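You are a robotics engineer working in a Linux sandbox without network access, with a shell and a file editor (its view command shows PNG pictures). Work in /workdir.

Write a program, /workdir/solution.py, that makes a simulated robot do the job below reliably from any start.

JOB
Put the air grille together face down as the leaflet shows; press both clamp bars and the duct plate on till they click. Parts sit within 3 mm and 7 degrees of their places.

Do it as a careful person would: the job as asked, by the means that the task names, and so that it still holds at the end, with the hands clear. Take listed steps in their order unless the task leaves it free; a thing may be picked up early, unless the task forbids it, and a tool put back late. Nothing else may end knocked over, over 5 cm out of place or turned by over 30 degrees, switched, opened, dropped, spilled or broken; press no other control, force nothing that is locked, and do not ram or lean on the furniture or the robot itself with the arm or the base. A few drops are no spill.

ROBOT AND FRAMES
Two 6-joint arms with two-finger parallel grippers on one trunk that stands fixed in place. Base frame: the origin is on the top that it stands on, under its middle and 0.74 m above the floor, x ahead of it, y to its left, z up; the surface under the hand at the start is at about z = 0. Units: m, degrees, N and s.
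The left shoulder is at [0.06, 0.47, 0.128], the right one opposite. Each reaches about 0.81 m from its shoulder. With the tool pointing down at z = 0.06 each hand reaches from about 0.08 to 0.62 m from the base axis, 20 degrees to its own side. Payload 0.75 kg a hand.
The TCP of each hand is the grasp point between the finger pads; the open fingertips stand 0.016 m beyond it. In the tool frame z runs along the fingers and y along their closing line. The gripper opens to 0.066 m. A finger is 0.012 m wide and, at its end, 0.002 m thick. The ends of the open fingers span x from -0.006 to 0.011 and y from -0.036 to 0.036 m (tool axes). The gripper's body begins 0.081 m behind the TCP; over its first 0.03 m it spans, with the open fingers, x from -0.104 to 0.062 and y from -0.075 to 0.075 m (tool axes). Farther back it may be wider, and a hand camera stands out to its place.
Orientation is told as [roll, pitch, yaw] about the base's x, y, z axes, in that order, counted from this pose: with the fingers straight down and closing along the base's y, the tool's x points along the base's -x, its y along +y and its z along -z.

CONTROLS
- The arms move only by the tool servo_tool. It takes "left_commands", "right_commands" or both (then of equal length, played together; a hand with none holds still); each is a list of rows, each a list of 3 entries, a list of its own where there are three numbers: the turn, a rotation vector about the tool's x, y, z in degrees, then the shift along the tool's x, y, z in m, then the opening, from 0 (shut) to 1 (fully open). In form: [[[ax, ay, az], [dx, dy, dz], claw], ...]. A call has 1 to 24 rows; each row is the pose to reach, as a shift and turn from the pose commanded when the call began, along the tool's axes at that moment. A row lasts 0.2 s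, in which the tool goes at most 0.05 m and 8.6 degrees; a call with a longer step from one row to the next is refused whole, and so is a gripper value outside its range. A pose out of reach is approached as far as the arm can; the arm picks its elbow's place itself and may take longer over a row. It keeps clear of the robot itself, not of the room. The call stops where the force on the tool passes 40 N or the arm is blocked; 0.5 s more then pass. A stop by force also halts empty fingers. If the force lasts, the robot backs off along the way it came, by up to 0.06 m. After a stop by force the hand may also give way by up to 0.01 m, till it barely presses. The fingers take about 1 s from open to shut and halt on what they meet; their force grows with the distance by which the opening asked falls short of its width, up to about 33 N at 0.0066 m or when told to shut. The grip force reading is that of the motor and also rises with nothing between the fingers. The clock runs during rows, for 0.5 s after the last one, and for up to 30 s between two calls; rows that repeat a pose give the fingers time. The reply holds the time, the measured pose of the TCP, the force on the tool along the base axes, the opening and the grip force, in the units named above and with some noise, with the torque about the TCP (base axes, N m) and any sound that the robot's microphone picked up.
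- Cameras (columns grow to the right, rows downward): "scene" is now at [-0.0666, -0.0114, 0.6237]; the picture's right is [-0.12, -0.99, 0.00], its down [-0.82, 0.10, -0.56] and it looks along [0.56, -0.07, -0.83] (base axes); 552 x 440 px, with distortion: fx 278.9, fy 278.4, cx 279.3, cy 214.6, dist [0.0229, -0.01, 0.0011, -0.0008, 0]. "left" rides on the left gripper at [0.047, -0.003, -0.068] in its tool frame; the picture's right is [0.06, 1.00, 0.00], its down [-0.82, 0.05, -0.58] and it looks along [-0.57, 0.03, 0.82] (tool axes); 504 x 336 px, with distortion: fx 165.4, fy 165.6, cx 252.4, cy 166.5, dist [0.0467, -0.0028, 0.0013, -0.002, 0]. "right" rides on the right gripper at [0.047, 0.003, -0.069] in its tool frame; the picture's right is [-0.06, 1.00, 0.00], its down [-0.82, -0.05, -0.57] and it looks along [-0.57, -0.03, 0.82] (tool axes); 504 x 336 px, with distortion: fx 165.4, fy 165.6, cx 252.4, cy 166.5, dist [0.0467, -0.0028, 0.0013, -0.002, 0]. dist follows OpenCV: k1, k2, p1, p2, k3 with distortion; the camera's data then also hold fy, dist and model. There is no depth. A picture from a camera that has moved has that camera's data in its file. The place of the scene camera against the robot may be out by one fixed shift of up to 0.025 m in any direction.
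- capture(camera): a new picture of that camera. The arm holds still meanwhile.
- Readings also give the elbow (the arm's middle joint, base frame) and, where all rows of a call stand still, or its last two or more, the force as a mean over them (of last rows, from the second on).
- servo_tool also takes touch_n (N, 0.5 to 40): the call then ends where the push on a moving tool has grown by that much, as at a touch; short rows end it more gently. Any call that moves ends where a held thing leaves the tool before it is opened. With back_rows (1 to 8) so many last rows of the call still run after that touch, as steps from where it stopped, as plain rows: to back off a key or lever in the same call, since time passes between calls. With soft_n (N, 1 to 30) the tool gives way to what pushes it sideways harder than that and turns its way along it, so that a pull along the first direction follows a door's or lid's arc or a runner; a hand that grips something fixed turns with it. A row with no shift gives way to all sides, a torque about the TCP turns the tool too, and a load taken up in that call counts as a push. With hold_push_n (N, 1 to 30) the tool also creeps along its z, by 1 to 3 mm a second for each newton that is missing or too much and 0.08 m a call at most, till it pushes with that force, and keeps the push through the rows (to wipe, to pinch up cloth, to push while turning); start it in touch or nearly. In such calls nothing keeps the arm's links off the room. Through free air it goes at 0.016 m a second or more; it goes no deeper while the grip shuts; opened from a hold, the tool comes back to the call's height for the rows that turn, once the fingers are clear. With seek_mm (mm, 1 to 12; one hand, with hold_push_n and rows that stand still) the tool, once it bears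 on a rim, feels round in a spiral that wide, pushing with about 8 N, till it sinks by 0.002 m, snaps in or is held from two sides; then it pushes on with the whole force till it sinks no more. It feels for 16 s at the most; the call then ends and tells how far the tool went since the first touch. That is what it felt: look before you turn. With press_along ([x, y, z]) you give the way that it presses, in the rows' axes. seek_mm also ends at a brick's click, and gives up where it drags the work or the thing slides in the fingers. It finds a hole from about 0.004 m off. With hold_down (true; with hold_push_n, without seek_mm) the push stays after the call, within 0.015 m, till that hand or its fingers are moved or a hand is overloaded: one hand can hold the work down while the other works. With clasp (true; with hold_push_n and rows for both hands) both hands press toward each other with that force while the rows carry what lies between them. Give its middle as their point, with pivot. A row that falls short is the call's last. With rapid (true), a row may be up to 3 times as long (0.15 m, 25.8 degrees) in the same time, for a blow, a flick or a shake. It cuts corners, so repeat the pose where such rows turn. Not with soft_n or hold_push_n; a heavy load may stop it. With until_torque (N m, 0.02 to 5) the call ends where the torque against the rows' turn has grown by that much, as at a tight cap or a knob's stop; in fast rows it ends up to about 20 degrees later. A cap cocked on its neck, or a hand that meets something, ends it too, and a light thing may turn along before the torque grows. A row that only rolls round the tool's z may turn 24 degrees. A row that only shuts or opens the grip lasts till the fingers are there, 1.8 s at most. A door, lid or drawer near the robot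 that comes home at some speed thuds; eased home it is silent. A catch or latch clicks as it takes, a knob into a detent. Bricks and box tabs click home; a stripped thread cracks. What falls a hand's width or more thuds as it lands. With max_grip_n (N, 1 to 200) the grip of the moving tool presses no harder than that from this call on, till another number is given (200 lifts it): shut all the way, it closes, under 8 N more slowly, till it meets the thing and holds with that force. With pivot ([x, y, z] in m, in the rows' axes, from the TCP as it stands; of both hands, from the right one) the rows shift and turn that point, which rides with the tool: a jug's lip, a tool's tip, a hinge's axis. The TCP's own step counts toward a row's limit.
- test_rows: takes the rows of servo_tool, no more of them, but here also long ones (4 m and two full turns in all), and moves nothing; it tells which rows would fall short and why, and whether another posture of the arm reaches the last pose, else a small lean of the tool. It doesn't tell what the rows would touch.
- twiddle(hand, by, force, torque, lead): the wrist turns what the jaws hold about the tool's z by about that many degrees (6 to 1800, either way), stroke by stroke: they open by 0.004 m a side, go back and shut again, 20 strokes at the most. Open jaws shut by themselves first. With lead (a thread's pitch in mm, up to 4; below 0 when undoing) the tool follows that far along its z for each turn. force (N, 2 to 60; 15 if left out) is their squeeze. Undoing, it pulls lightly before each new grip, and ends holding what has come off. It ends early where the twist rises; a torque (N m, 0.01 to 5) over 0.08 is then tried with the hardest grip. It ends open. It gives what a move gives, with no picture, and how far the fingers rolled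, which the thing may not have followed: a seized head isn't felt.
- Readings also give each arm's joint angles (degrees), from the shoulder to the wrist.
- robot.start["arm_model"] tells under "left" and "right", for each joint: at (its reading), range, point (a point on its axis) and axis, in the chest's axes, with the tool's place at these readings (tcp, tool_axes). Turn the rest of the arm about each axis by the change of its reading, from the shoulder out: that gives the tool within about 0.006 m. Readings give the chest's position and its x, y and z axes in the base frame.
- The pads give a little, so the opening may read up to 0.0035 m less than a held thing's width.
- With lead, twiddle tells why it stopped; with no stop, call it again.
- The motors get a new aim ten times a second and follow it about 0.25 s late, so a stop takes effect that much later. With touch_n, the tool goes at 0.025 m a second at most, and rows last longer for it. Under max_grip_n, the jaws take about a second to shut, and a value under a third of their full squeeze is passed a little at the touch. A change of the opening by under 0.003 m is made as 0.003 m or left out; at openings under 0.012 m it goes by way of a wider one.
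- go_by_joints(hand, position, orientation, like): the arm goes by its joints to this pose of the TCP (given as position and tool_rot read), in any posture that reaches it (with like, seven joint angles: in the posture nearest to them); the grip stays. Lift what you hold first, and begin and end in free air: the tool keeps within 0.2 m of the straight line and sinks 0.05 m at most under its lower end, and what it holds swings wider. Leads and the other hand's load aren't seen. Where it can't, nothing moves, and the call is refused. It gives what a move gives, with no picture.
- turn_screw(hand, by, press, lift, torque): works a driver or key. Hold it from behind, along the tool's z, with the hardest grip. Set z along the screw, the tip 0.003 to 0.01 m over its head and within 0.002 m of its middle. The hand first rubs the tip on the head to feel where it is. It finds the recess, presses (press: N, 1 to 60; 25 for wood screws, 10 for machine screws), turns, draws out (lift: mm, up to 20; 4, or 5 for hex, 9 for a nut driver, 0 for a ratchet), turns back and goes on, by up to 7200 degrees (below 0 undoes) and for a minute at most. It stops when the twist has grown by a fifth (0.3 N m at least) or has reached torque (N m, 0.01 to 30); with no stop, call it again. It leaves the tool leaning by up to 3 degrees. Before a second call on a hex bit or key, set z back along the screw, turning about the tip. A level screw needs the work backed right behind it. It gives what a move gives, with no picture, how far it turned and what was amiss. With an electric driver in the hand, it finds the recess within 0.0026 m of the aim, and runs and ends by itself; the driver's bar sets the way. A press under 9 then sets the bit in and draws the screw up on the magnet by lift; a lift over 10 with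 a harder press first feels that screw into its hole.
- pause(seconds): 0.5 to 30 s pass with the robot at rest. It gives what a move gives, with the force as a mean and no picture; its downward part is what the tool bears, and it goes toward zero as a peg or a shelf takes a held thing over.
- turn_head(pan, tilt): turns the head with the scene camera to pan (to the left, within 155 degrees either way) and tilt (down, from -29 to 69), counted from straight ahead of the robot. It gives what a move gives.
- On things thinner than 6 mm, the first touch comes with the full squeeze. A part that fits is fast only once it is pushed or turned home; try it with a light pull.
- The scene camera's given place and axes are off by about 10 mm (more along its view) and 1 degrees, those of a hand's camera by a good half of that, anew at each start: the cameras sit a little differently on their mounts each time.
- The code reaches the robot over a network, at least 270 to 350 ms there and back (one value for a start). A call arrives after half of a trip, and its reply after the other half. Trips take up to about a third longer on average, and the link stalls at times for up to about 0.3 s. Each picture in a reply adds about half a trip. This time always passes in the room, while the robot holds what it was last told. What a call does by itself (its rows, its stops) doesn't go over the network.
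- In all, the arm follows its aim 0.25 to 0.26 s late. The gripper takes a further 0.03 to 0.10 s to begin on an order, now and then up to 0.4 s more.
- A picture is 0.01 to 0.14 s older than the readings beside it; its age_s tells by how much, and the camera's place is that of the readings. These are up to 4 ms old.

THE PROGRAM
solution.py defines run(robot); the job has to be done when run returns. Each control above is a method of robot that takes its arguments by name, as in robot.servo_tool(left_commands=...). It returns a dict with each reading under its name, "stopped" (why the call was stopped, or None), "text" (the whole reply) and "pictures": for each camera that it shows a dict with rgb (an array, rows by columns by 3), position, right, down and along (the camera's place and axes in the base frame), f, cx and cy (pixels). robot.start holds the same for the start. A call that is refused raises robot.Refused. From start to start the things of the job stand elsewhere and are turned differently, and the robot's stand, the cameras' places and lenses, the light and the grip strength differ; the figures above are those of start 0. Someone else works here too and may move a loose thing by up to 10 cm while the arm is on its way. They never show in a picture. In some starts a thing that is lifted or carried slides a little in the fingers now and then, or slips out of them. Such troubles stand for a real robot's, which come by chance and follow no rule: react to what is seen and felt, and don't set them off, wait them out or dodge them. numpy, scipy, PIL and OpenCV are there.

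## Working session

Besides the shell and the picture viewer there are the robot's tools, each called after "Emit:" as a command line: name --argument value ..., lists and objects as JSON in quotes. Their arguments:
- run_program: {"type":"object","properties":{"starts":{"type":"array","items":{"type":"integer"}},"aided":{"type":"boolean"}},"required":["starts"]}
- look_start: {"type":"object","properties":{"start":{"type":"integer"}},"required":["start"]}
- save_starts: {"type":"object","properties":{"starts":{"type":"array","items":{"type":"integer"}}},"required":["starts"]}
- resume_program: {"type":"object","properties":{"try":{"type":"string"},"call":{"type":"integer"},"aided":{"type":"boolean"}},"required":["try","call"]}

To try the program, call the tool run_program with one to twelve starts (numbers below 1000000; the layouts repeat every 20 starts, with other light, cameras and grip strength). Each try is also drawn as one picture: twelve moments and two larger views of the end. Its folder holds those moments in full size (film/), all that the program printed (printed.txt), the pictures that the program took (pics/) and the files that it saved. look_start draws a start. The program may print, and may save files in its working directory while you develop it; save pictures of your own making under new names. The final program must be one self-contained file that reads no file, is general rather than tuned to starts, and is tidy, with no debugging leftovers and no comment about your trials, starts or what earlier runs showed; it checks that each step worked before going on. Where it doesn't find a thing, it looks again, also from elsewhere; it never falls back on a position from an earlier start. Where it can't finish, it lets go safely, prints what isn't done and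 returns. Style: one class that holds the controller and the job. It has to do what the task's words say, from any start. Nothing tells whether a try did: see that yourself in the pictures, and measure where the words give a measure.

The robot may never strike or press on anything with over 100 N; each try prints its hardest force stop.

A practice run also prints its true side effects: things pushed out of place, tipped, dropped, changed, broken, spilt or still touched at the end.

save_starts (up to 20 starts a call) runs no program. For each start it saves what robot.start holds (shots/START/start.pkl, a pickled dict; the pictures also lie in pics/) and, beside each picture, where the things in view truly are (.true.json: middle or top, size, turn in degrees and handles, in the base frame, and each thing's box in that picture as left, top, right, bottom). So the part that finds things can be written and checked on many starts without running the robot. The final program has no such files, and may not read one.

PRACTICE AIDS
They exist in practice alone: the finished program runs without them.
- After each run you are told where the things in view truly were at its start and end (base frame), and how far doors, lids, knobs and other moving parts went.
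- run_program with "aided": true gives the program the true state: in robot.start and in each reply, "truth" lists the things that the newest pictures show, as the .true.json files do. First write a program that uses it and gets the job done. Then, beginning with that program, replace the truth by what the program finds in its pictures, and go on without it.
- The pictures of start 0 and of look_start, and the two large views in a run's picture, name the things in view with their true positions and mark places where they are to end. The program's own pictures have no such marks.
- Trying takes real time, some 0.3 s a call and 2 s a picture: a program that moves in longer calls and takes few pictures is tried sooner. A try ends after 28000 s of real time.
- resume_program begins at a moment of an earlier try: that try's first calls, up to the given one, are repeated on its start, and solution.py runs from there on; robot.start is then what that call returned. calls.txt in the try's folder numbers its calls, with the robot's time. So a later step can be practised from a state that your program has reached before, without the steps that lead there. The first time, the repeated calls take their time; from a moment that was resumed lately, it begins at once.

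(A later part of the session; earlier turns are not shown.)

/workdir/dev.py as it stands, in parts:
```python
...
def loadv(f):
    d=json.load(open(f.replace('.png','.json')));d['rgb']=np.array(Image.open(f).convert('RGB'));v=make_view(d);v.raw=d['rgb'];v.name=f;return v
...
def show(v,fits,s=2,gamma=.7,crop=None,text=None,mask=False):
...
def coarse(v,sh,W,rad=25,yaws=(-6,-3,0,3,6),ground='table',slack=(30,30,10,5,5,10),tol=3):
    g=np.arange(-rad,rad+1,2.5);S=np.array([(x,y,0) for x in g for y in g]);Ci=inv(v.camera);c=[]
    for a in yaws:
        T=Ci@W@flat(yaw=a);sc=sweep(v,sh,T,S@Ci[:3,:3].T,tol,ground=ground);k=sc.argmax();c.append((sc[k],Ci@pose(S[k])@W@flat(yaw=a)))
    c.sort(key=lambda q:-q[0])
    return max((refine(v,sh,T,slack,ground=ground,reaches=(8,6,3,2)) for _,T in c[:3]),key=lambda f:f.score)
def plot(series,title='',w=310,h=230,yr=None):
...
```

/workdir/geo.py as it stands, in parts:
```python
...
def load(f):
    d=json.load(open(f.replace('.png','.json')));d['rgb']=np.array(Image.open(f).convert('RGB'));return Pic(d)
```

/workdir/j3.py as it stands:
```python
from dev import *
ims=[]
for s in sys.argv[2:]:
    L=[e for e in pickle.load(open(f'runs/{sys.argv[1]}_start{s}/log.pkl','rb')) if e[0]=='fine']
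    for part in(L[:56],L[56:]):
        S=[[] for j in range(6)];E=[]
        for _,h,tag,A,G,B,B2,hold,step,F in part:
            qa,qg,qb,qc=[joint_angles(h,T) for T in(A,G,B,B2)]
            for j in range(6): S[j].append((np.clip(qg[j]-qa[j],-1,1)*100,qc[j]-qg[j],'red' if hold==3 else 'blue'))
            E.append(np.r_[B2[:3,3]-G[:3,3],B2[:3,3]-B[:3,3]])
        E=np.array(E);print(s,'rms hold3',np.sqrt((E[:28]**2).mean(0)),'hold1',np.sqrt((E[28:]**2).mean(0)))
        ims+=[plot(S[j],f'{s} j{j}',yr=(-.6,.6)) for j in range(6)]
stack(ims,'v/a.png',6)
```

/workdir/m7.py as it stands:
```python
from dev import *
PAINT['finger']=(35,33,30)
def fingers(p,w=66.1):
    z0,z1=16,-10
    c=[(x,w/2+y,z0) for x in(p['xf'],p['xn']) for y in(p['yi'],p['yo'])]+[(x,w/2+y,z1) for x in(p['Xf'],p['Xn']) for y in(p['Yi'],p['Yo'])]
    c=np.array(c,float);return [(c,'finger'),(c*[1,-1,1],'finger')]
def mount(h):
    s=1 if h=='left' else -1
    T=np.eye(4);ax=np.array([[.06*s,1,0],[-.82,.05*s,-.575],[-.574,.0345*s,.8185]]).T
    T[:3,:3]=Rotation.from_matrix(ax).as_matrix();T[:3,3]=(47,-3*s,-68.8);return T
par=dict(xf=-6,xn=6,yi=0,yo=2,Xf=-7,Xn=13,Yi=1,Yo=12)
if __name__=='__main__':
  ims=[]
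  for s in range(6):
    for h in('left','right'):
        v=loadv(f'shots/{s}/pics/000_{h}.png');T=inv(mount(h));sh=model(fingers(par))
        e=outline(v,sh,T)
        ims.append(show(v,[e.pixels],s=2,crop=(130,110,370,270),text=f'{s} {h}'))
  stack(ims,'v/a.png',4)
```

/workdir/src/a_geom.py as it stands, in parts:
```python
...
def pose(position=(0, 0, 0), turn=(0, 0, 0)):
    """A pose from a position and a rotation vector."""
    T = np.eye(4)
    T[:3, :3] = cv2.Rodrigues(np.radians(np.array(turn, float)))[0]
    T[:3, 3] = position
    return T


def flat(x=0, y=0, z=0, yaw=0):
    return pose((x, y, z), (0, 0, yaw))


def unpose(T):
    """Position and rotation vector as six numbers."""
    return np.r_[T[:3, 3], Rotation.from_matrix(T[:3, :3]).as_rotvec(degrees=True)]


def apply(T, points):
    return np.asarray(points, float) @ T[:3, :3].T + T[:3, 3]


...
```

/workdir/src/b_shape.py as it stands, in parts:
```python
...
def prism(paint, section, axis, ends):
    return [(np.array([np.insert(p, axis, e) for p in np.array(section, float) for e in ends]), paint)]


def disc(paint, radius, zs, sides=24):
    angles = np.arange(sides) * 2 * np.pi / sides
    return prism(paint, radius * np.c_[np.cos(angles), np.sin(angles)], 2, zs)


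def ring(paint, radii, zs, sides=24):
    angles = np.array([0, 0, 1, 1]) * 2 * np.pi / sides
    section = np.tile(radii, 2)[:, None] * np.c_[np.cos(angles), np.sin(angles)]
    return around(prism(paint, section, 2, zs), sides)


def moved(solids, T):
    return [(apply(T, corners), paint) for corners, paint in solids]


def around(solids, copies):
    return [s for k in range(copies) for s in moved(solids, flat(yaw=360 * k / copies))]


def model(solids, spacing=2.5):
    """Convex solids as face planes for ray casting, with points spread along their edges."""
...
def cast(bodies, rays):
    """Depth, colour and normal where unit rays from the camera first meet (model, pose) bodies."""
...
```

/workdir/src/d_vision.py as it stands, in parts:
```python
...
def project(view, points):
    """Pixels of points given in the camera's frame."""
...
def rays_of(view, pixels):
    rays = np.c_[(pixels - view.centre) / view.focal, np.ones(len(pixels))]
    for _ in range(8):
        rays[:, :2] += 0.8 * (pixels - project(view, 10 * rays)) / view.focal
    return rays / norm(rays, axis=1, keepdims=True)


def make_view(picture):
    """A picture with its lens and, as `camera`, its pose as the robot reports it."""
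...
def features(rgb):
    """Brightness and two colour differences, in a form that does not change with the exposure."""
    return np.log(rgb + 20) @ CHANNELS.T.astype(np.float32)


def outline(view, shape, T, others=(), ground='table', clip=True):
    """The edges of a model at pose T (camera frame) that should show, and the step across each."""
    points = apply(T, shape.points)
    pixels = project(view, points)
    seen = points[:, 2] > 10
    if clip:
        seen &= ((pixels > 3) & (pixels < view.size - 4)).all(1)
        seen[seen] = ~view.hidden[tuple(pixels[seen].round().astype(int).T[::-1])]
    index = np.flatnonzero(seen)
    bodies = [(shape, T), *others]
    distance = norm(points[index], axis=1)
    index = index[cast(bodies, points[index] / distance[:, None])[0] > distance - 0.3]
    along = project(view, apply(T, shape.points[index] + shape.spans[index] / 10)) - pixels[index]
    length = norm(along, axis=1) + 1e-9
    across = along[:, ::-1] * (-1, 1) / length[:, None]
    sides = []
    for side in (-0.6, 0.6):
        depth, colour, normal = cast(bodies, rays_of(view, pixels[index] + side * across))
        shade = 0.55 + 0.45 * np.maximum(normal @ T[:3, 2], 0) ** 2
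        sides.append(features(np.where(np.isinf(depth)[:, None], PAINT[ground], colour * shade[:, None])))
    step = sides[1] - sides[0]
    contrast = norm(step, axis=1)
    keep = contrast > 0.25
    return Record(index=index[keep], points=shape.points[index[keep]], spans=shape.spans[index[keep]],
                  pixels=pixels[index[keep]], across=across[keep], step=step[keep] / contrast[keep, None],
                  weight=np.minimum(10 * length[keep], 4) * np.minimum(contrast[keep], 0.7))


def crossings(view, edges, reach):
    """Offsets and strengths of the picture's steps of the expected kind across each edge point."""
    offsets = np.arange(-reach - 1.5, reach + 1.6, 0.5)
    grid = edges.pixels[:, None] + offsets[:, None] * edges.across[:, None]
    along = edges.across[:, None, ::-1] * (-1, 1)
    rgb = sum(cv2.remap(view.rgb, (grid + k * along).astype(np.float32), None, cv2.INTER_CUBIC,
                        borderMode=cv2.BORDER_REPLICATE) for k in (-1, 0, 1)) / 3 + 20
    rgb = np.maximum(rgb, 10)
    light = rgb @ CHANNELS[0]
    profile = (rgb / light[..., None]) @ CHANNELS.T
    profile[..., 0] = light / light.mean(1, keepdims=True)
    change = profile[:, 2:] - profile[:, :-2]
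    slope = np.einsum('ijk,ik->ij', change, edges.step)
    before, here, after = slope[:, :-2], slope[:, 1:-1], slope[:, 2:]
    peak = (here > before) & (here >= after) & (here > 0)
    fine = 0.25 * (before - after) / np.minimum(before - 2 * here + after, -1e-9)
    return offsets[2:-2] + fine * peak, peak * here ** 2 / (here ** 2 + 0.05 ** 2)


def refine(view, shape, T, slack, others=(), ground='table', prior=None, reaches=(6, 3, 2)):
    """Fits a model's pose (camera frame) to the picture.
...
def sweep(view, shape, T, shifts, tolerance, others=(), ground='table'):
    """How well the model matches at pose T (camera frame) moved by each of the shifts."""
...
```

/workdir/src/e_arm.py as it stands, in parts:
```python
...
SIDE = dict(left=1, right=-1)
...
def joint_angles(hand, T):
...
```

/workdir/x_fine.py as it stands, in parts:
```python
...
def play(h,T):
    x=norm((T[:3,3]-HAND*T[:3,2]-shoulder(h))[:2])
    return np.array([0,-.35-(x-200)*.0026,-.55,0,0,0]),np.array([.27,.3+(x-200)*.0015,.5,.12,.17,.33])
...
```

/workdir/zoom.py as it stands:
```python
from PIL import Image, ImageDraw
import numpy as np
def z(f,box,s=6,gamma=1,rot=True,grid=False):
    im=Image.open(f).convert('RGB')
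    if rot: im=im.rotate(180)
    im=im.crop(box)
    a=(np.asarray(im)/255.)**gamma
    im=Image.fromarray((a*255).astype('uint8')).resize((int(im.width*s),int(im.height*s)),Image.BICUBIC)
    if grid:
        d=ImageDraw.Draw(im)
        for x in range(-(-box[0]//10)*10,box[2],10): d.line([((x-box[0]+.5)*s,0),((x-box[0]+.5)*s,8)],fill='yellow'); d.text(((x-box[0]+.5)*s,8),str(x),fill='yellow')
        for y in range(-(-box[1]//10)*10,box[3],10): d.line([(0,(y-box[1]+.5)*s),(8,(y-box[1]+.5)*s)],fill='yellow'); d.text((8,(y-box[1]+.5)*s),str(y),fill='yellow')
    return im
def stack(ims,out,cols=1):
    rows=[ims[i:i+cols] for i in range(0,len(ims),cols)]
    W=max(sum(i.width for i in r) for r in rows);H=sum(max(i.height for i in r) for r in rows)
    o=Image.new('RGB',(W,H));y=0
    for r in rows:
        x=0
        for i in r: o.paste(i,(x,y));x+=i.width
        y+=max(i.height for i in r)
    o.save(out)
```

Emit:
run_program --starts '[1,8]' --aided true

```text
start 1: the program ran to its end; ended at 450 s after 228 calls; force stops 0; side effects: none; picture: runs/009_start1/film.png
truly, at the start (base frame, m): grille frame middle [0.37, 0.02, 0.022], turned 2.0 degrees; grille slat middle [0.219, 0.288, 0.019], turned -95.0 degrees; grille slat middle [0.247, 0.285, 0.019], turned -95.0 degrees; grille slat middle [0.275, 0.283, 0.019], turned -95.0 degrees; grille slat middle [0.303, 0.28, 0.019], turned -95.0 degrees; grille slat middle [0.331, 0.278, 0.019], turned -95.0 degrees; grille slat middle [0.359, 0.276, 0.019], turned -95.0 degrees; grille slat middle [0.387, 0.273, 0.019], turned -95.0 degrees; filter cassette middle [0.25, -0.293, 0.021], turned -179.0 degrees; draught shutter middle [0.523, 0.301, 0.028], turned 2.0 degrees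; clamp bar middle [0.42, 0.27, 0.014], turned -5.0 degrees; clamp bar middle [0.468, 0.136, 0.005], turned -95.0 degrees; duct plate middle [0.485, -0.225, 0.032], turned -90.0 degrees; grille filter board middle [0.39, -0.225, 0.005], turned -90.0 degrees; grille slat board middle [0.374, 0.274, 0.009], turned -95.0 degrees; air grille leaflet middle [0.676, 0.02, 0.133], turned -90.0 degrees
truly, at the end (base frame, m): grille frame middle [0.37, 0.02, 0.022], turned 2.0 degrees; grille slat middle [0.219, 0.288, 0.019], turned -95.0 degrees; grille slat middle [0.247, 0.285, 0.019], turned -95.0 degrees; grille slat middle [0.275, 0.283, 0.019], turned -95.0 degrees; grille slat middle [0.303, 0.28, 0.019], turned -95.0 degrees; grille slat middle [0.331, 0.278, 0.019], turned -95.0 degrees; grille slat middle [0.359, 0.276, 0.019], turned -95.0 degrees; grille slat middle [0.387, 0.273, 0.019], turned -95.0 degrees; filter cassette middle [0.25, -0.293, 0.021], turned -179.0 degrees; draught shutter middle [0.523, 0.301, 0.028], turned 2.0 degrees; clamp bar middle [0.42, 0.27, 0.014], turned -5.0 degrees; clamp bar middle [0.468, 0.136, 0.005], turned -95.0 degrees; duct plate middle [0.485, -0.225, 0.032], turned -90.0 degrees; grille slat board middle [0.374, 0.274, 0.009], turned -95.0 degrees; grille filter board middle [0.39, -0.225, 0.005], turned -90.0 degrees

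start 8: the program ran to its end; ended at 460 s after 228 calls; force stops 0; side effects: none; picture: runs/009_start8/film.png
truly, at the start (base frame, m): grille frame middle [0.288, -0.016, 0.022], turned 88.0 degrees; grille slat middle [0.167, 0.275, 0.019], turned -97.0 degrees; grille slat middle [0.195, 0.271, 0.019], turned -97.0 degrees; grille slat middle [0.223, 0.268, 0.019], turned -97.0 degrees; grille slat middle [0.251, 0.264, 0.019], turned -97.0 degrees; grille slat middle [0.279, 0.261, 0.019], turned -97.0 degrees; grille slat middle [0.306, 0.257, 0.019], turned -97.0 degrees; grille slat middle [0.334, 0.254, 0.019], turned -97.0 degrees; filter cassette middle [0.19, -0.254, 0.021], turned -75.0 degrees; draught shutter middle [0.504, 0.282, 0.028], turned 100.0 degrees; clamp bar middle [0.368, 0.249, 0.014], turned -7.0 degrees; clamp bar middle [0.427, 0.311, 0.014], turned -12.0 degrees; duct plate middle [0.435, -0.275, 0.032], turned -90.0 degrees; grille slat board middle [0.321, 0.255, 0.009], turned -97.0 degrees; grille filter board middle [0.34, -0.275, 0.005], turned -90.0 degrees; air grille leaflet middle [0.626, -0.03, 0.133], turned -90.0 degrees
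truly, at the end (base frame, m): grille frame middle [0.288, -0.016, 0.022], turned 88.0 degrees; grille slat middle [0.167, 0.275, 0.019], turned -97.0 degrees; grille slat middle [0.195, 0.271, 0.019], turned -97.0 degrees; grille slat middle [0.223, 0.268, 0.019], turned -97.0 degrees; grille slat middle [0.251, 0.264, 0.019], turned -97.0 degrees; grille slat middle [0.279, 0.261, 0.019], turned -97.0 degrees; grille slat middle [0.306, 0.257, 0.019], turned -97.0 degrees; grille slat middle [0.334, 0.254, 0.019], turned -97.0 degrees; filter cassette middle [0.19, -0.254, 0.021], turned -75.0 degrees; draught shutter middle [0.504, 0.282, 0.028], turned 100.0 degrees; clamp bar middle [0.368, 0.249, 0.014], turned -7.0 degrees; clamp bar middle [0.427, 0.311, 0.014], turned -12.0 degrees; duct plate middle [0.435, -0.275, 0.032], turned -90.0 degrees; grille slat board middle [0.321, 0.255, 0.009], turned -97.0 degrees; grille filter board middle [0.34, -0.275, 0.005], turned -90.0 degrees
```

```bash
cd /workdir && python3 j3.py 009 1 8
```

```text
1 rms hold3 [0.59 0.6  0.95 0.14 0.41 0.18] hold1 [0.56 0.65 0.9  0.15 0.19 0.28]
1 rms hold3 [0.84 0.77 0.71 0.11 0.13 0.13] hold1 [0.46 0.94 0.73 0.22 0.26 0.12]
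8 rms hold3 [0.69 0.97 1.12 0.21 0.24 0.27] hold1 [0.67 0.89 0.84 0.18 0.26 0.27]
8 rms hold3 [1.03 0.76 0.62 0.18 0.14 0.11] hold1 [0.49 0.69 0.52 0.27 0.19 0.13]
```

View /workdir/v/a.png

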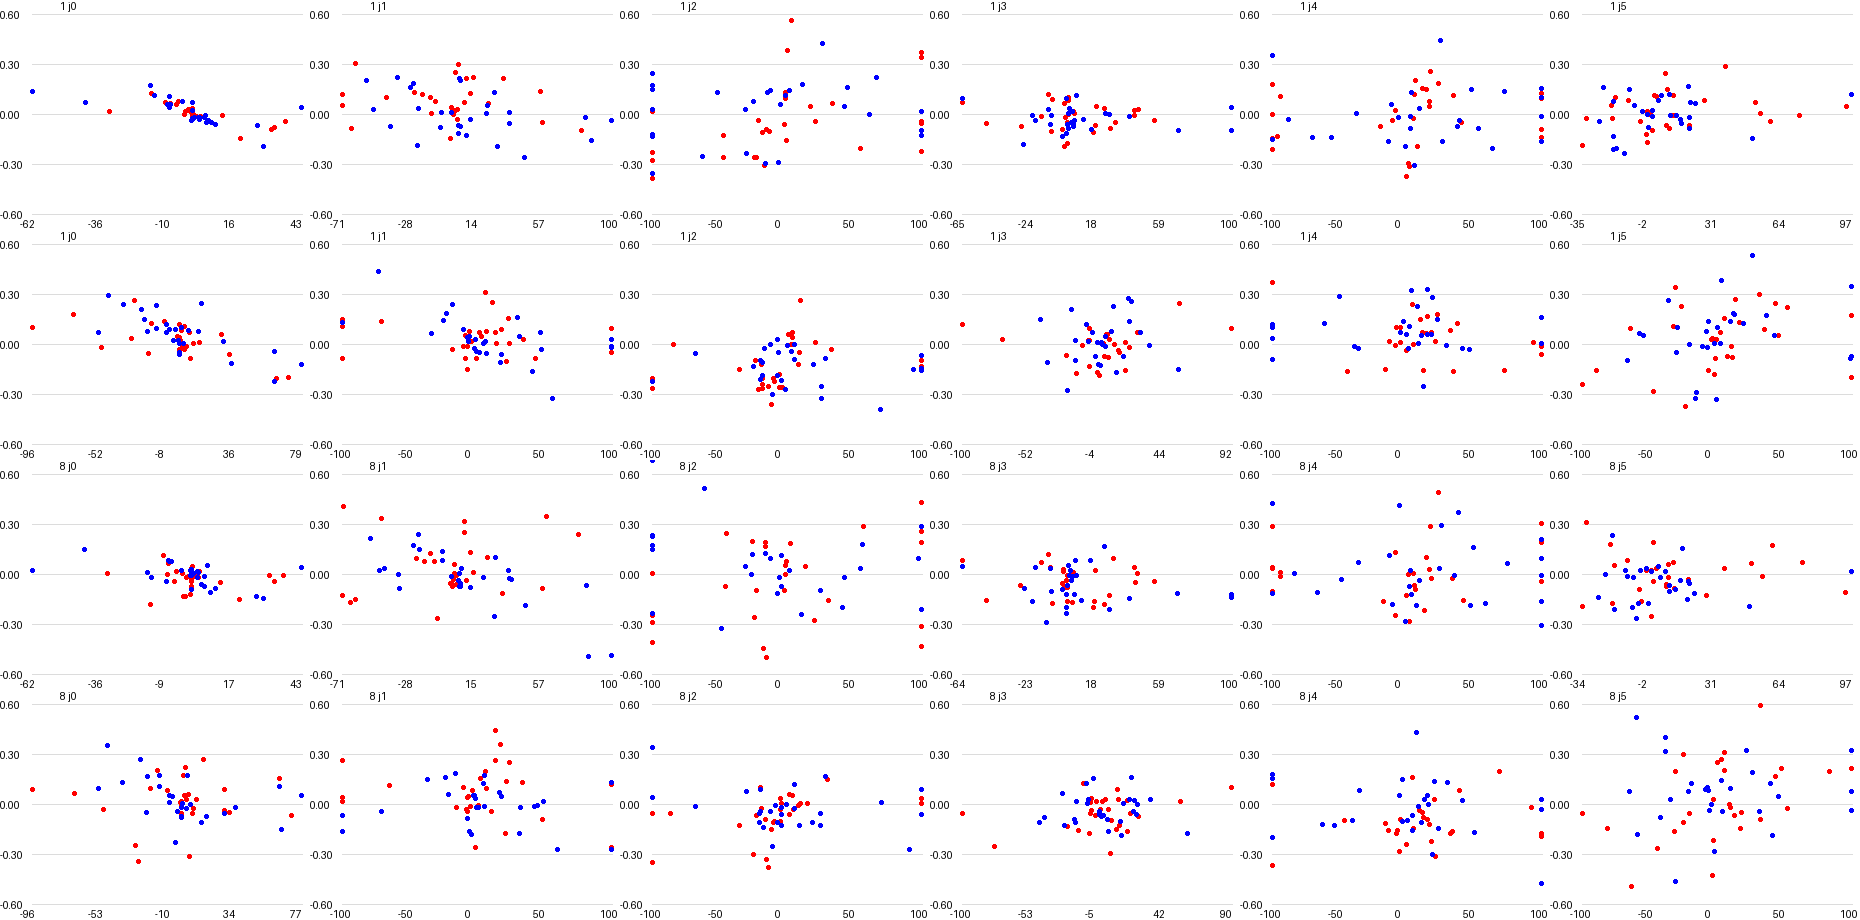

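```bash
cd /workdir && cat > j4.py <<'E'
from dev import *
ims=[]
for s in (1,8):
    L=[e for e in pickle.load(open(f'runs/009_start{s}/log.pkl','rb')) if e[0]=='fine']
    for part in(L[:56],L[56:]):
        D=[];E=[];C=[]
        for _,h,tag,A,G,B,B2,hold,step,F in part:
            qa,qg,qb,qc=[joint_angles(h,T) for T in(A,G,B,B2)];D.append(qg-qa);E.append(qc-qg);C.append(np.r_[B2[:3,3]-G[:3,3],Rotation.from_matrix(B2[:3,:3]@G[:3,:3].T).as_rotvec(degrees=True)])
        D,E,C=map(np.array,(D,E,C));S=np.sign(D)
        R=np.array([E[:,j]-np.c_[np.ones(56),S[:,j]]@np.linalg.lstsq(np.c_[np.ones(56),S[:,j]],E[:,j],rcond=None)[0] for j in range(6)]).T
        print(s,'mean',E.mean(0),'signcoef',(E*S).mean(0),'sd',R.std(0),'auto',[round(np.corrcoef(R[1:,j],R[:-1,j])[0,1],2) for j in range(6)]);print(' cart sd',C.std(0),'corr12,24,05',np.corrcoef(R.T)[[1,2,0],[2,4,5]])
        ims+=[plot([(i,C[i,j],'red' if i%7==6 else 'blue') for i in range(56)],f'{s} c{j}',yr=(-2.5,2.5) if j<3 else (-.6,.6)) for j in range(6)]
stack(ims,'v/a.png',6)
E
python3 j4.py
```

```text
1 mean [ 0.01  0.04 -0.01 -0.02 -0.01  0.01] signcoef [-0.04 -0.01  0.09  0.01  0.03  0.04] sd [0.05 0.13 0.19 0.07 0.16 0.1 ] auto [np.float64(-0.07), np.float64(0.01), np.float64(0.03), np.float64(-0.0), np.float64(0.04), np.float64(-0.11)]
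 cart sd [0.57 0.62 0.88 0.14 0.09 0.11] corr12,24,05 [-0.84 -0.63  0.15]
1 mean [ 0.04  0.03 -0.13  0.    0.06  0.04] signcoef [-0.05 -0.02  0.07  0.03  0.02  0.08] sd [0.1  0.12 0.11 0.12 0.13 0.17] auto [np.float64(-0.16), np.float64(-0.16), np.float64(-0.19), np.float64(0.21), np.float64(-0.09), np.float64(0.26)]
 cart sd [0.62 0.68 0.52 0.14 0.13 0.18] corr12,24,05 [-0.7  -0.33  0.46]
8 mean [-0.02  0.01  0.03 -0.06  0.03 -0.03] signcoef [-0.01 -0.03  0.    0.    0.02  0.01] sd [0.07 0.17 0.28 0.1  0.21 0.12] auto [np.float64(0.01), np.float64(0.18), np.float64(0.24), np.float64(-0.11), np.float64(0.16), np.float64(-0.25)]
 cart sd [0.64 0.86 0.97 0.16 0.13 0.12] corr12,24,05 [-0.79 -0.57  0.36]
8 mean [ 0.02  0.03 -0.05 -0.04 -0.07  0.04] signcoef [-0.01  0.02  0.04 -0.   -0.01  0.07] sd [0.13 0.15 0.12 0.1  0.16 0.21] auto [np.float64(0.17), np.float64(0.11), np.float64(0.12), np.float64(-0.11), np.float64(0.25), np.float64(0.1)]
 cart sd [0.68 0.65 0.56 0.13 0.12 0.14] corr12,24,05 [-0.67 -0.36  0.77]
```

View /workdir/v/a.png

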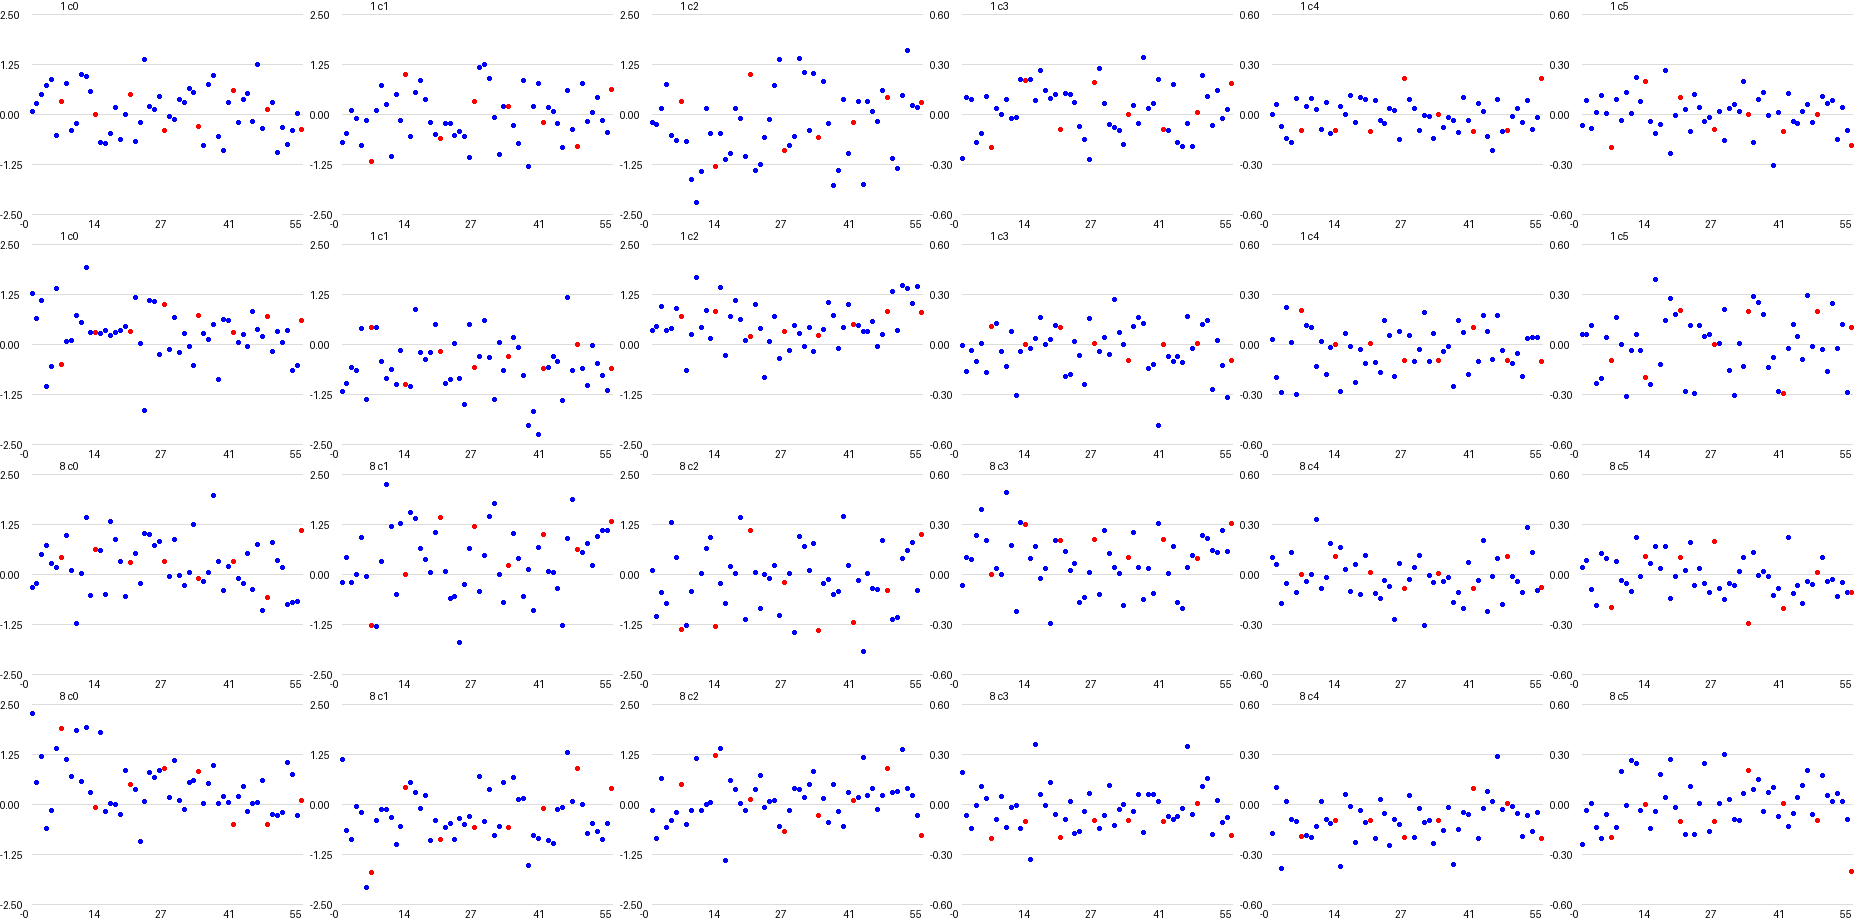

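```bash
cd /workdir
cat > src/c_parts.py <<'E'

# ---------------------------------------------------------------- the parts (origin: middle of the underside)

def frame_solids():
    """The slots run along x; the combs and the seats of the clamp bars lie at x = -50 and 50."""
    wall = prism('white', [(80, 3), (84, 3), (84, 44), (81.1, 44), (80, 40)], 0, (-84, 84))
    solids = around(wall + box('white', (-105, 105), (80, 105), (0, 3)), 4)
    comb = box('black', (45, 55), (-80, 80), (3, 5))
    for y in range(-70, 71, 20):
        tooth = [(y + s * w, z) for s in (-1, 1) for w, z in ((7.85, 5), (7.85, 12), (5.85, 16))]
        comb += prism('black', tooth, 0, (45, 55))
    for ys in ((-80, -74), (74, 80)):
        comb += box('black', (43.35, 56.65), ys, (12, 25))
        for s in (-1, 1):
            post = [(50 + s * w, z) for w, z in ((6.65, 12), (10.35, 12), (10.35, 33.4), (8.85, 33.4), (6.65, 29.9))]
            comb += prism('black', post, 1, ys)
    return solids + around(comb, 2)


def finger_solids(opening, whole=False):
    """The fingertips in the tool frame or, if `whole`, all of the fingers that the camera sees."""
    sections = [((-2.2, 8.0), (0.3, 1.2), 16), ((-10.7, 13.4), (2.4, 11.8), -10)]
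    if whole:
        sections = [sections[0], ((-32, 19), (3, 25), -36), ((-50, 19), (3, 30), -85)]
    corners = np.array([(x, opening / 2 + y, z) for xs, ys, z in sections for x in xs for y in ys], float)
    solids = [(corners, 'black')]
    if whole:
        solids += box('black', (-20, 29), (opening / 2 + 4, opening / 2 + 27), (-85, -30))
    return solids + [(corners * (1, -1, 1), paint) for corners, paint in solids]


SLAT = box('white', (-79, 79), (-1.5, 1.5), (0, 20))
BAR = box('orange', (-79.5, 79.5), (-6, 6), (0, 10))
CASSETTE = (around(box('teal', (-79, 71.5), (71.5, 79), (0, 8)) + box('teal', (10, 71.5), (-2.9, 2.9), (1, 8)), 4)
            + box('mesh', (-71.5, 71.5), (-71.5, 71.5), (1, 5.6)) + disc('teal', 11, (1, 24)))
PLATE = (box('steel', (-88.5, 88.5), (-88.5, 88.5), (0, 11)) + ring('steel', (37.6, 40), (11, 46))
         + ring('steel', (33.3, 37.6), (11, 23.5)))
SHUTTER = (ring('white', (31.5, 36), (0, 18)) + disc('flap', 31.5, (1, 7))
           + box('white', (-31.5, 31.5), (-2, 2), (2, 18)) + box('white', (-17.5, 17.5), (-2, 2), (18, 38)))
FRAME = frame_solids()
RACK = [s for k in range(7) for s in moved(SLAT, flat(0, 28 * k - 84))]

E
python3 - <<'E'
s=open('src/d_vision.py').read()
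old=s[s.index("def outline("):s.index("def crossings(")]
new='''def outline(view, shape, T, others=(), ground='table', clip=True):
    """The edges of a model at pose T (camera frame) that should show, and the step across each."""
    points = apply(T, shape.points)
    pixels = project(view, points)
    seen = points[:, 2] > 10
    if clip:
        seen &= ((pixels > 3) & (pixels < view.size - 4)).all(1)
        seen[seen] = ~view.hidden[tuple(pixels[seen].round().astype(int).T[::-1])]
    index = np.flatnonzero(seen)
    bodies = [(shape, T), *others]
    distance = norm(points[index], axis=1)
    free = cast(bodies, points[index] / distance[:, None])[0] > distance - 0.3
    index, distance = index[free], distance[free]
    along = project(view, apply(T, shape.points[index] + shape.spans[index] / 10)) - pixels[index]
    length = norm(along, axis=1) + 1e-9
    across = along[:, ::-1] * (-1, 1) / length[:, None]
    step, bend, joined = 0, 0, True
    for side in (-1, 1):
        rays = rays_of(view, pixels[index] + 0.6 * side * across)
        depth, colour, normal = cast(bodies, rays)
        shade = 0.55 + 0.45 * np.maximum(normal @ T[:3, 2], 0) ** 2
        step = step + side * features(np.where(np.isinf(depth)[:, None], PAINT[ground], colour * shade[:, None]))
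        joined = joined & (abs(depth - distance) < 0.025 * distance)
        bend = bend + side * np.array([rays * np.minimum(depth, 1e4)[:, None], normal])
    # Inside corners and the line where a part stands lie in shadow: little brightness step shows there.
    shaded = joined & ((bend[0] * bend[1]).sum(1) < 0) | (shape.points[index, 2] < 0.1)
    step[shaded, 0] -= np.clip(step[shaded, 0], -0.55, 0.55)
    contrast = norm(step, axis=1)
    keep = contrast > 0.25
    weight = np.minimum(10 * length, 4) * np.minimum(contrast, 0.7) * np.where(shaded, 0.4, 1)
    return Record(index=index[keep], points=shape.points[index[keep]], pixels=pixels[index[keep]],
                  across=across[keep], step=step[keep] / contrast[keep, None], weight=weight[keep])


'''
s=s.replace(old,new)
s+='''
def nominal_mount(hand):
    side = SIDE[hand]
    return flat(47, -3 * side, -68.8) @ pose(turn=(-2 * side, -35, 0)) @ flat(yaw=90 - 2.8 * side)


def find_mount(view, hand, opening):
    """Where the camera really sits on the hand, from the outline of the fingertips."""
    tips = model(finger_solids(opening), 1)
    ahead = tips.points[:, 2] > -9.9
    tips.points, tips.spans = tips.points[ahead] + (0, 0, 11), tips.spans[ahead]
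    tips = Record(**{**vars(model(moved(tips.solids, flat(z=11)), 1)), 'points': tips.points, 'spans': tips.spans})
    T = inv(nominal_mount(hand)) @ flat(z=-11)
    steps = np.arange(-21, 22, 1.5)
    shifts = np.array([(x, y, z) for x in steps for y in steps for z in steps[::2]])
    T = pose(shifts[sweep(view, tips, T, shifts, 2).argmax()]) @ T
    fit = refine(view, tips, T, (9, 9, 9, 0.5, 0.5, 0.5), reaches=(8, 5, 3, 2))
    return inv(fit.pose @ flat(z=11)), fit


def hide_fingers(view, mount, opening):
    u, v = np.meshgrid(np.arange(1.5, view.size[0], 4), np.arange(1.5, view.size[1], 4))
    depth = cast([(model(finger_solids(opening, True), 99), inv(mount))], rays_of(view, np.c_[u.ravel(), v.ravel()]))[0]
    mask = cv2.resize(np.isfinite(depth).reshape(u.shape).astype(np.uint8), tuple(view.size), interpolation=cv2.INTER_NEAREST)
    view.hidden = cv2.dilate(mask, np.ones((7, 7), np.uint8)) > 0

'''
open('src/d_vision.py','w').write(s)
E
cat > t1.py <<'E'
from dev import *
import m7
print(unpose(inv(m7.mount('left'))@nominal_mount('left')),unpose(inv(m7.mount('right'))@nominal_mount('right')))
M={n:model(globals()[n]) for n in 'FRAME RACK BAR CASSETTE PLATE SHUTTER SLAT'.split()}
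def truthpose(th,name,k=0):
    t=sorted([t for t in th if t['name']==name],key=lambda t:t['centre'][0])[k];c=np.array(t['centre'])*1000
    return flat(c[0],c[1],c[2]-500*t['size'][2],t['yaw']+(90 if 'bar' in name else 0))
out={}
for s in (1,2,4,8,18):
    L=[e for e in pickle.load(open(f'runs/008_start{s}/log.pkl','rb')) if e[0]=='cap'];th=json.load(open(f'shots/{s}/pics/000_scene.true.json'))['things'];mt={};ims=[];out[s]=[]
    for h in SIDE:
        mt[h],f=find_mount(loadv(f'shots/{s}/pics/000_{h}.png'),h,66.1);print(s,h,'mount',unpose(inv(nominal_mount(h))@mt[h]),round(f.score,2))
    for _,h,tag,Rd,g,pic,_ in L[1:]:
        v=make_view(pic);v.raw=pic['rgb'];hide_fingers(v,mt[h],g*1000);tool=v.camera@inv(nominal_mount(h));v.camera=tool@mt[h]
        n,W={'r':('RACK',('grille slat',3)),'b':('BAR',('clamp bar',1)),'f':('FRAME',('grille frame',)),'w':('FRAME',('grille frame',)),'c':('CASSETTE',('filter cassette',)),'p':('PLATE',('duct plate',)),'s':('RACK',('grille slat',3)) if 'slat' in tag else ('SHUTTER',('draught shutter',))}[tag[0]]
        W=truthpose(th,*W);t=time.time();f=coarse(v,M[n],W,ground='table' if n=='FRAME' else 'board',rad=22,slack=(30,30,10,4,4,10))
        true=W@inv(f.pose)@inv(mt[h]);E=np.r_[true[:3,3]-tool[:3,3],Rotation.from_matrix(true[:3,:3]@tool[:3,:3].T).as_rotvec(degrees=True)]
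        if s in(1,8): print(f'{h[0]} {tag:9} sc {f.score:.2f} seen {f.seen:5.0f} err',E,'q',joint_angles(h,tool).round(0),f'{time.time()-t:.1f}s')
        out[s].append((h,tag,tool,true,f.score,f.spread,W,f.pose,mt[h]))
        ims.append(show(v,[f],s=1,text=f'{tag} {f.score:.2f}',mask=True,gamma=1))
    stack(ims,f'v/s{s}.png',4)
pickle.dump(out,open('t1.pkl','wb'))
E
python3 t1.py
```

```text
[-0.   -0.    0.   -0.02 -0.1   0.63] [ 0.    0.    0.   -0.02  0.1  -0.63]
1 left mount [-5.05  2.03  7.83 -0.06  0.34 -1.17] 0.98
1 right mount [-0.71  0.52  7.19  0.32 -0.21  1.32] 0.91
l rack      sc 0.85 seen  1624 err [ 5.53  4.95 -0.1   2.88 -1.11 -5.14] q [ 51. -17. 123.   0.  74. -38.] 0.4s
l slat0     sc 0.79 seen   863 err [ 4.49  5.81  0.21  2.86 -0.38 -5.72] q [ 44. -18. 139.   0.  60. -46.] 0.3s
l slat5     sc 0.83 seen  1019 err [ 1.92  3.11 -0.68  3.03  0.42 -5.78] q [ 29.   4. 116.   0.  62. -61.] 0.3s
l bar       sc 0.85 seen   309 err [-0.03  6.09 -3.5  -0.13 -1.98 -5.38] q [41. 33. 73.  0. 76. 36.] 0.2s
l shutter   sc 0.85 seen   516 err [ 1.01  1.78 -2.99  2.98  0.7  -4.24] q [20. 30. 72.  0. 81. 22.] 0.3s
l frame     sc 0.68 seen  1472 err [ 1.95  4.11  0.96  3.22 -0.93 -4.23] q [55. 44. 39.  0. 98. 58.] 0.6s
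l frame     sc 0.59 seen  1269 err [ 2.72  4.18  1.    3.06 -1.05 -5.05] q [58. 40. 59.  0. 83. 60.] 0.4s
l frame     sc 0.52 seen  1380 err [ 2.71  3.95  1.27  3.16 -1.2  -5.02] q [58. 39. 59.  0. 83. 60.] 0.4s
l frame     sc 0.54 seen  1397 err [ 2.99  3.6   1.26  3.19 -1.17 -5.  ] q [58. 38. 60.  0. 83. 60.] 0.5s
l frame     sc 0.54 seen  1385 err [ 2.77  3.8   1.21  3.21 -1.13 -5.  ] q [58. 39. 59.  0. 83. 60.] 0.5s
l frame     sc 0.58 seen  1398 err [ 2.71  4.02  1.22  3.2  -1.23 -4.99] q [58. 39. 59.  0. 83. 61.] 0.5s
l frame     sc 0.62 seen   936 err [ 2.42  3.24  0.74  3.21 -1.07 -5.01] q [ 54.  36.  61.   1.  83. -34.] 0.4s
l watch     sc 0.75 seen   887 err [ 4.48  1.64  1.26  3.99 -3.57 -4.08] q [ 66.  -4. 126. -34.  27.  50.] 0.6s
r cassette  sc 0.83 seen  1076 err [ 5.54 -3.6  -0.46 -3.33 -2.18  0.54] q [ 43. -16. 126.   0.  70.  -2.] 0.4s
r cassette  sc 0.81 seen  1064 err [ 4.01 -2.37 -2.18 -2.7  -1.8   1.1 ] q [ 43. -21. 142.   1.  45.  -2.] 0.4s
r plate     sc 0.80 seen   569 err [ 4.76  0.55 -3.06 -4.32 -0.75 -0.38] q [30. 27. 67.  0. 87. 10.] 0.4s
r plate     sc 0.73 seen   421 err [ 2.89  0.85 -3.07 -3.36 -0.43  0.28] q [26. 20. 90. -2. 57.  8.] 0.3s
r frame     sc 0.62 seen  1432 err [ 3.7   0.01 -4.27 -2.96 -2.43 -0.88] q [57. 38. 55.  1. 74. -2.] 0.5s
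2 left mount [11.07  1.44  2.09 -0.15  0.26 -0.56] 0.97
2 right mount [-0.5   1.22  9.43 -0.38 -0.14  1.31] 0.96
4 left mount [ 0.19  2.32 10.96 -0.24  0.09 -0.64] 0.98
4 right mount [ 2.99  4.46 -4.54 -0.05 -0.01  0.85] 0.97
8 left mount [-1.07 -1.12 11.04  0.04  0.18 -0.7 ] 0.98
8 right mount [-0.54 -0.68 -1.07  0.18 -0.06  0.3 ] 0.86
l rack      sc 0.85 seen  1614 err [-6.72 -7.42  2.07 -3.19  0.64 -0.55] q [ 63. -21. 126.   0.  75. -26.] 0.4s
l slat0     sc 0.81 seen   923 err [-6.2  -6.74  1.44 -3.37  0.13 -0.29] q [ 57. -23. 143.   0.  60. -32.] 0.3s
l slat5     sc 0.79 seen  1119 err [-2.34 -5.42  0.41 -2.91 -0.87 -0.21] q [ 36.  -2. 123.   1.  60. -54.] 0.3s
l bar       sc 0.85 seen   257 err [  3.92   2.36 -12.09  -8.32   2.21  -0.57] q [ 19.  13. 102.  -0.  67. -82.] 0.2s
l shutter   sc 0.86 seen   518 err [-2.22 -3.88 -2.07 -2.2  -2.43 -0.38] q [ 22.  27.  74.   0.  80. -57.] 0.3s
l frame     sc 0.69 seen  1207 err [-4.2  -4.18  4.23 -3.89  1.04 -1.29] q [ 64.  40.  46.   0.  95. -27.] 0.5s
l frame     sc 0.68 seen  1181 err [-4.33 -6.31  3.48 -3.33  1.1  -0.88] q [ 63.  36.  66.   0.  81. -28.] 0.5s
l frame     sc 0.62 seen  1409 err [-4.55 -6.44  3.45 -3.26  0.98 -0.85] q [ 63.  34.  67.   0.  80. -28.] 0.5s
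l frame     sc 0.65 seen  1406 err [-4.77 -6.79  3.27 -3.24  0.74 -0.81] q [ 63.  33.  68.   0.  80. -28.] 0.5s
l frame     sc 0.65 seen  1411 err [-5.15 -6.45  3.34 -3.22  0.76 -0.81] q [ 63.  34.  68.   0.  80. -29.] 0.5s
l frame     sc 0.62 seen  1378 err [-4.57 -6.59  3.45 -3.17  1.03 -0.83] q [ 63.  34.  67.   0.  80. -28.] 0.5s
l frame     sc 0.64 seen  1020 err [-5.08 -6.49  3.84 -3.1   1.06 -0.94] q [67. 37. 61.  0. 83. 66.] 0.5s
l watch     sc 0.77 seen   964 err [-10.14  -3.34   4.51  -1.87   0.97  -0.87] q [ 80.  -4. 125. -41.  33.  64.] 0.7s
r cassette  sc 0.75 seen  1157 err [-4.18 -3.92  1.5   0.28  2.   -1.01] q [ 58. -17. 127.   1.  70.  14.] 0.4s
r cassette  sc 0.82 seen  1003 err [-1.36 -6.3  -1.43  0.35  2.   -1.57] q [ 61. -22. 142.  -5.  46.  20.] 0.4s
r plate     sc 0.77 seen   605 err [-0.14  1.22 -1.48  1.25  2.35 -0.47] q [27. 13. 88.  0. 80.  8.] 0.4s
r plate     sc 0.77 seen   477 err [ 0.42 -1.25 -2.27  1.7   2.17 -0.89] q [ 22.   8. 107.  -0.  52.   3.] 0.4s
r frame     sc 0.52 seen  1495 err [ 0.39 -6.09 -0.18  0.2   2.27 -0.73] q [63. 22. 82. -1. 63.  4.] 0.6s
18 left mount [-7.41  2.81  4.5   0.17  0.16 -0.58] 0.97
18 right mount [ 1.42  6.67  0.79 -0.21 -0.08  0.01] 0.94
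```

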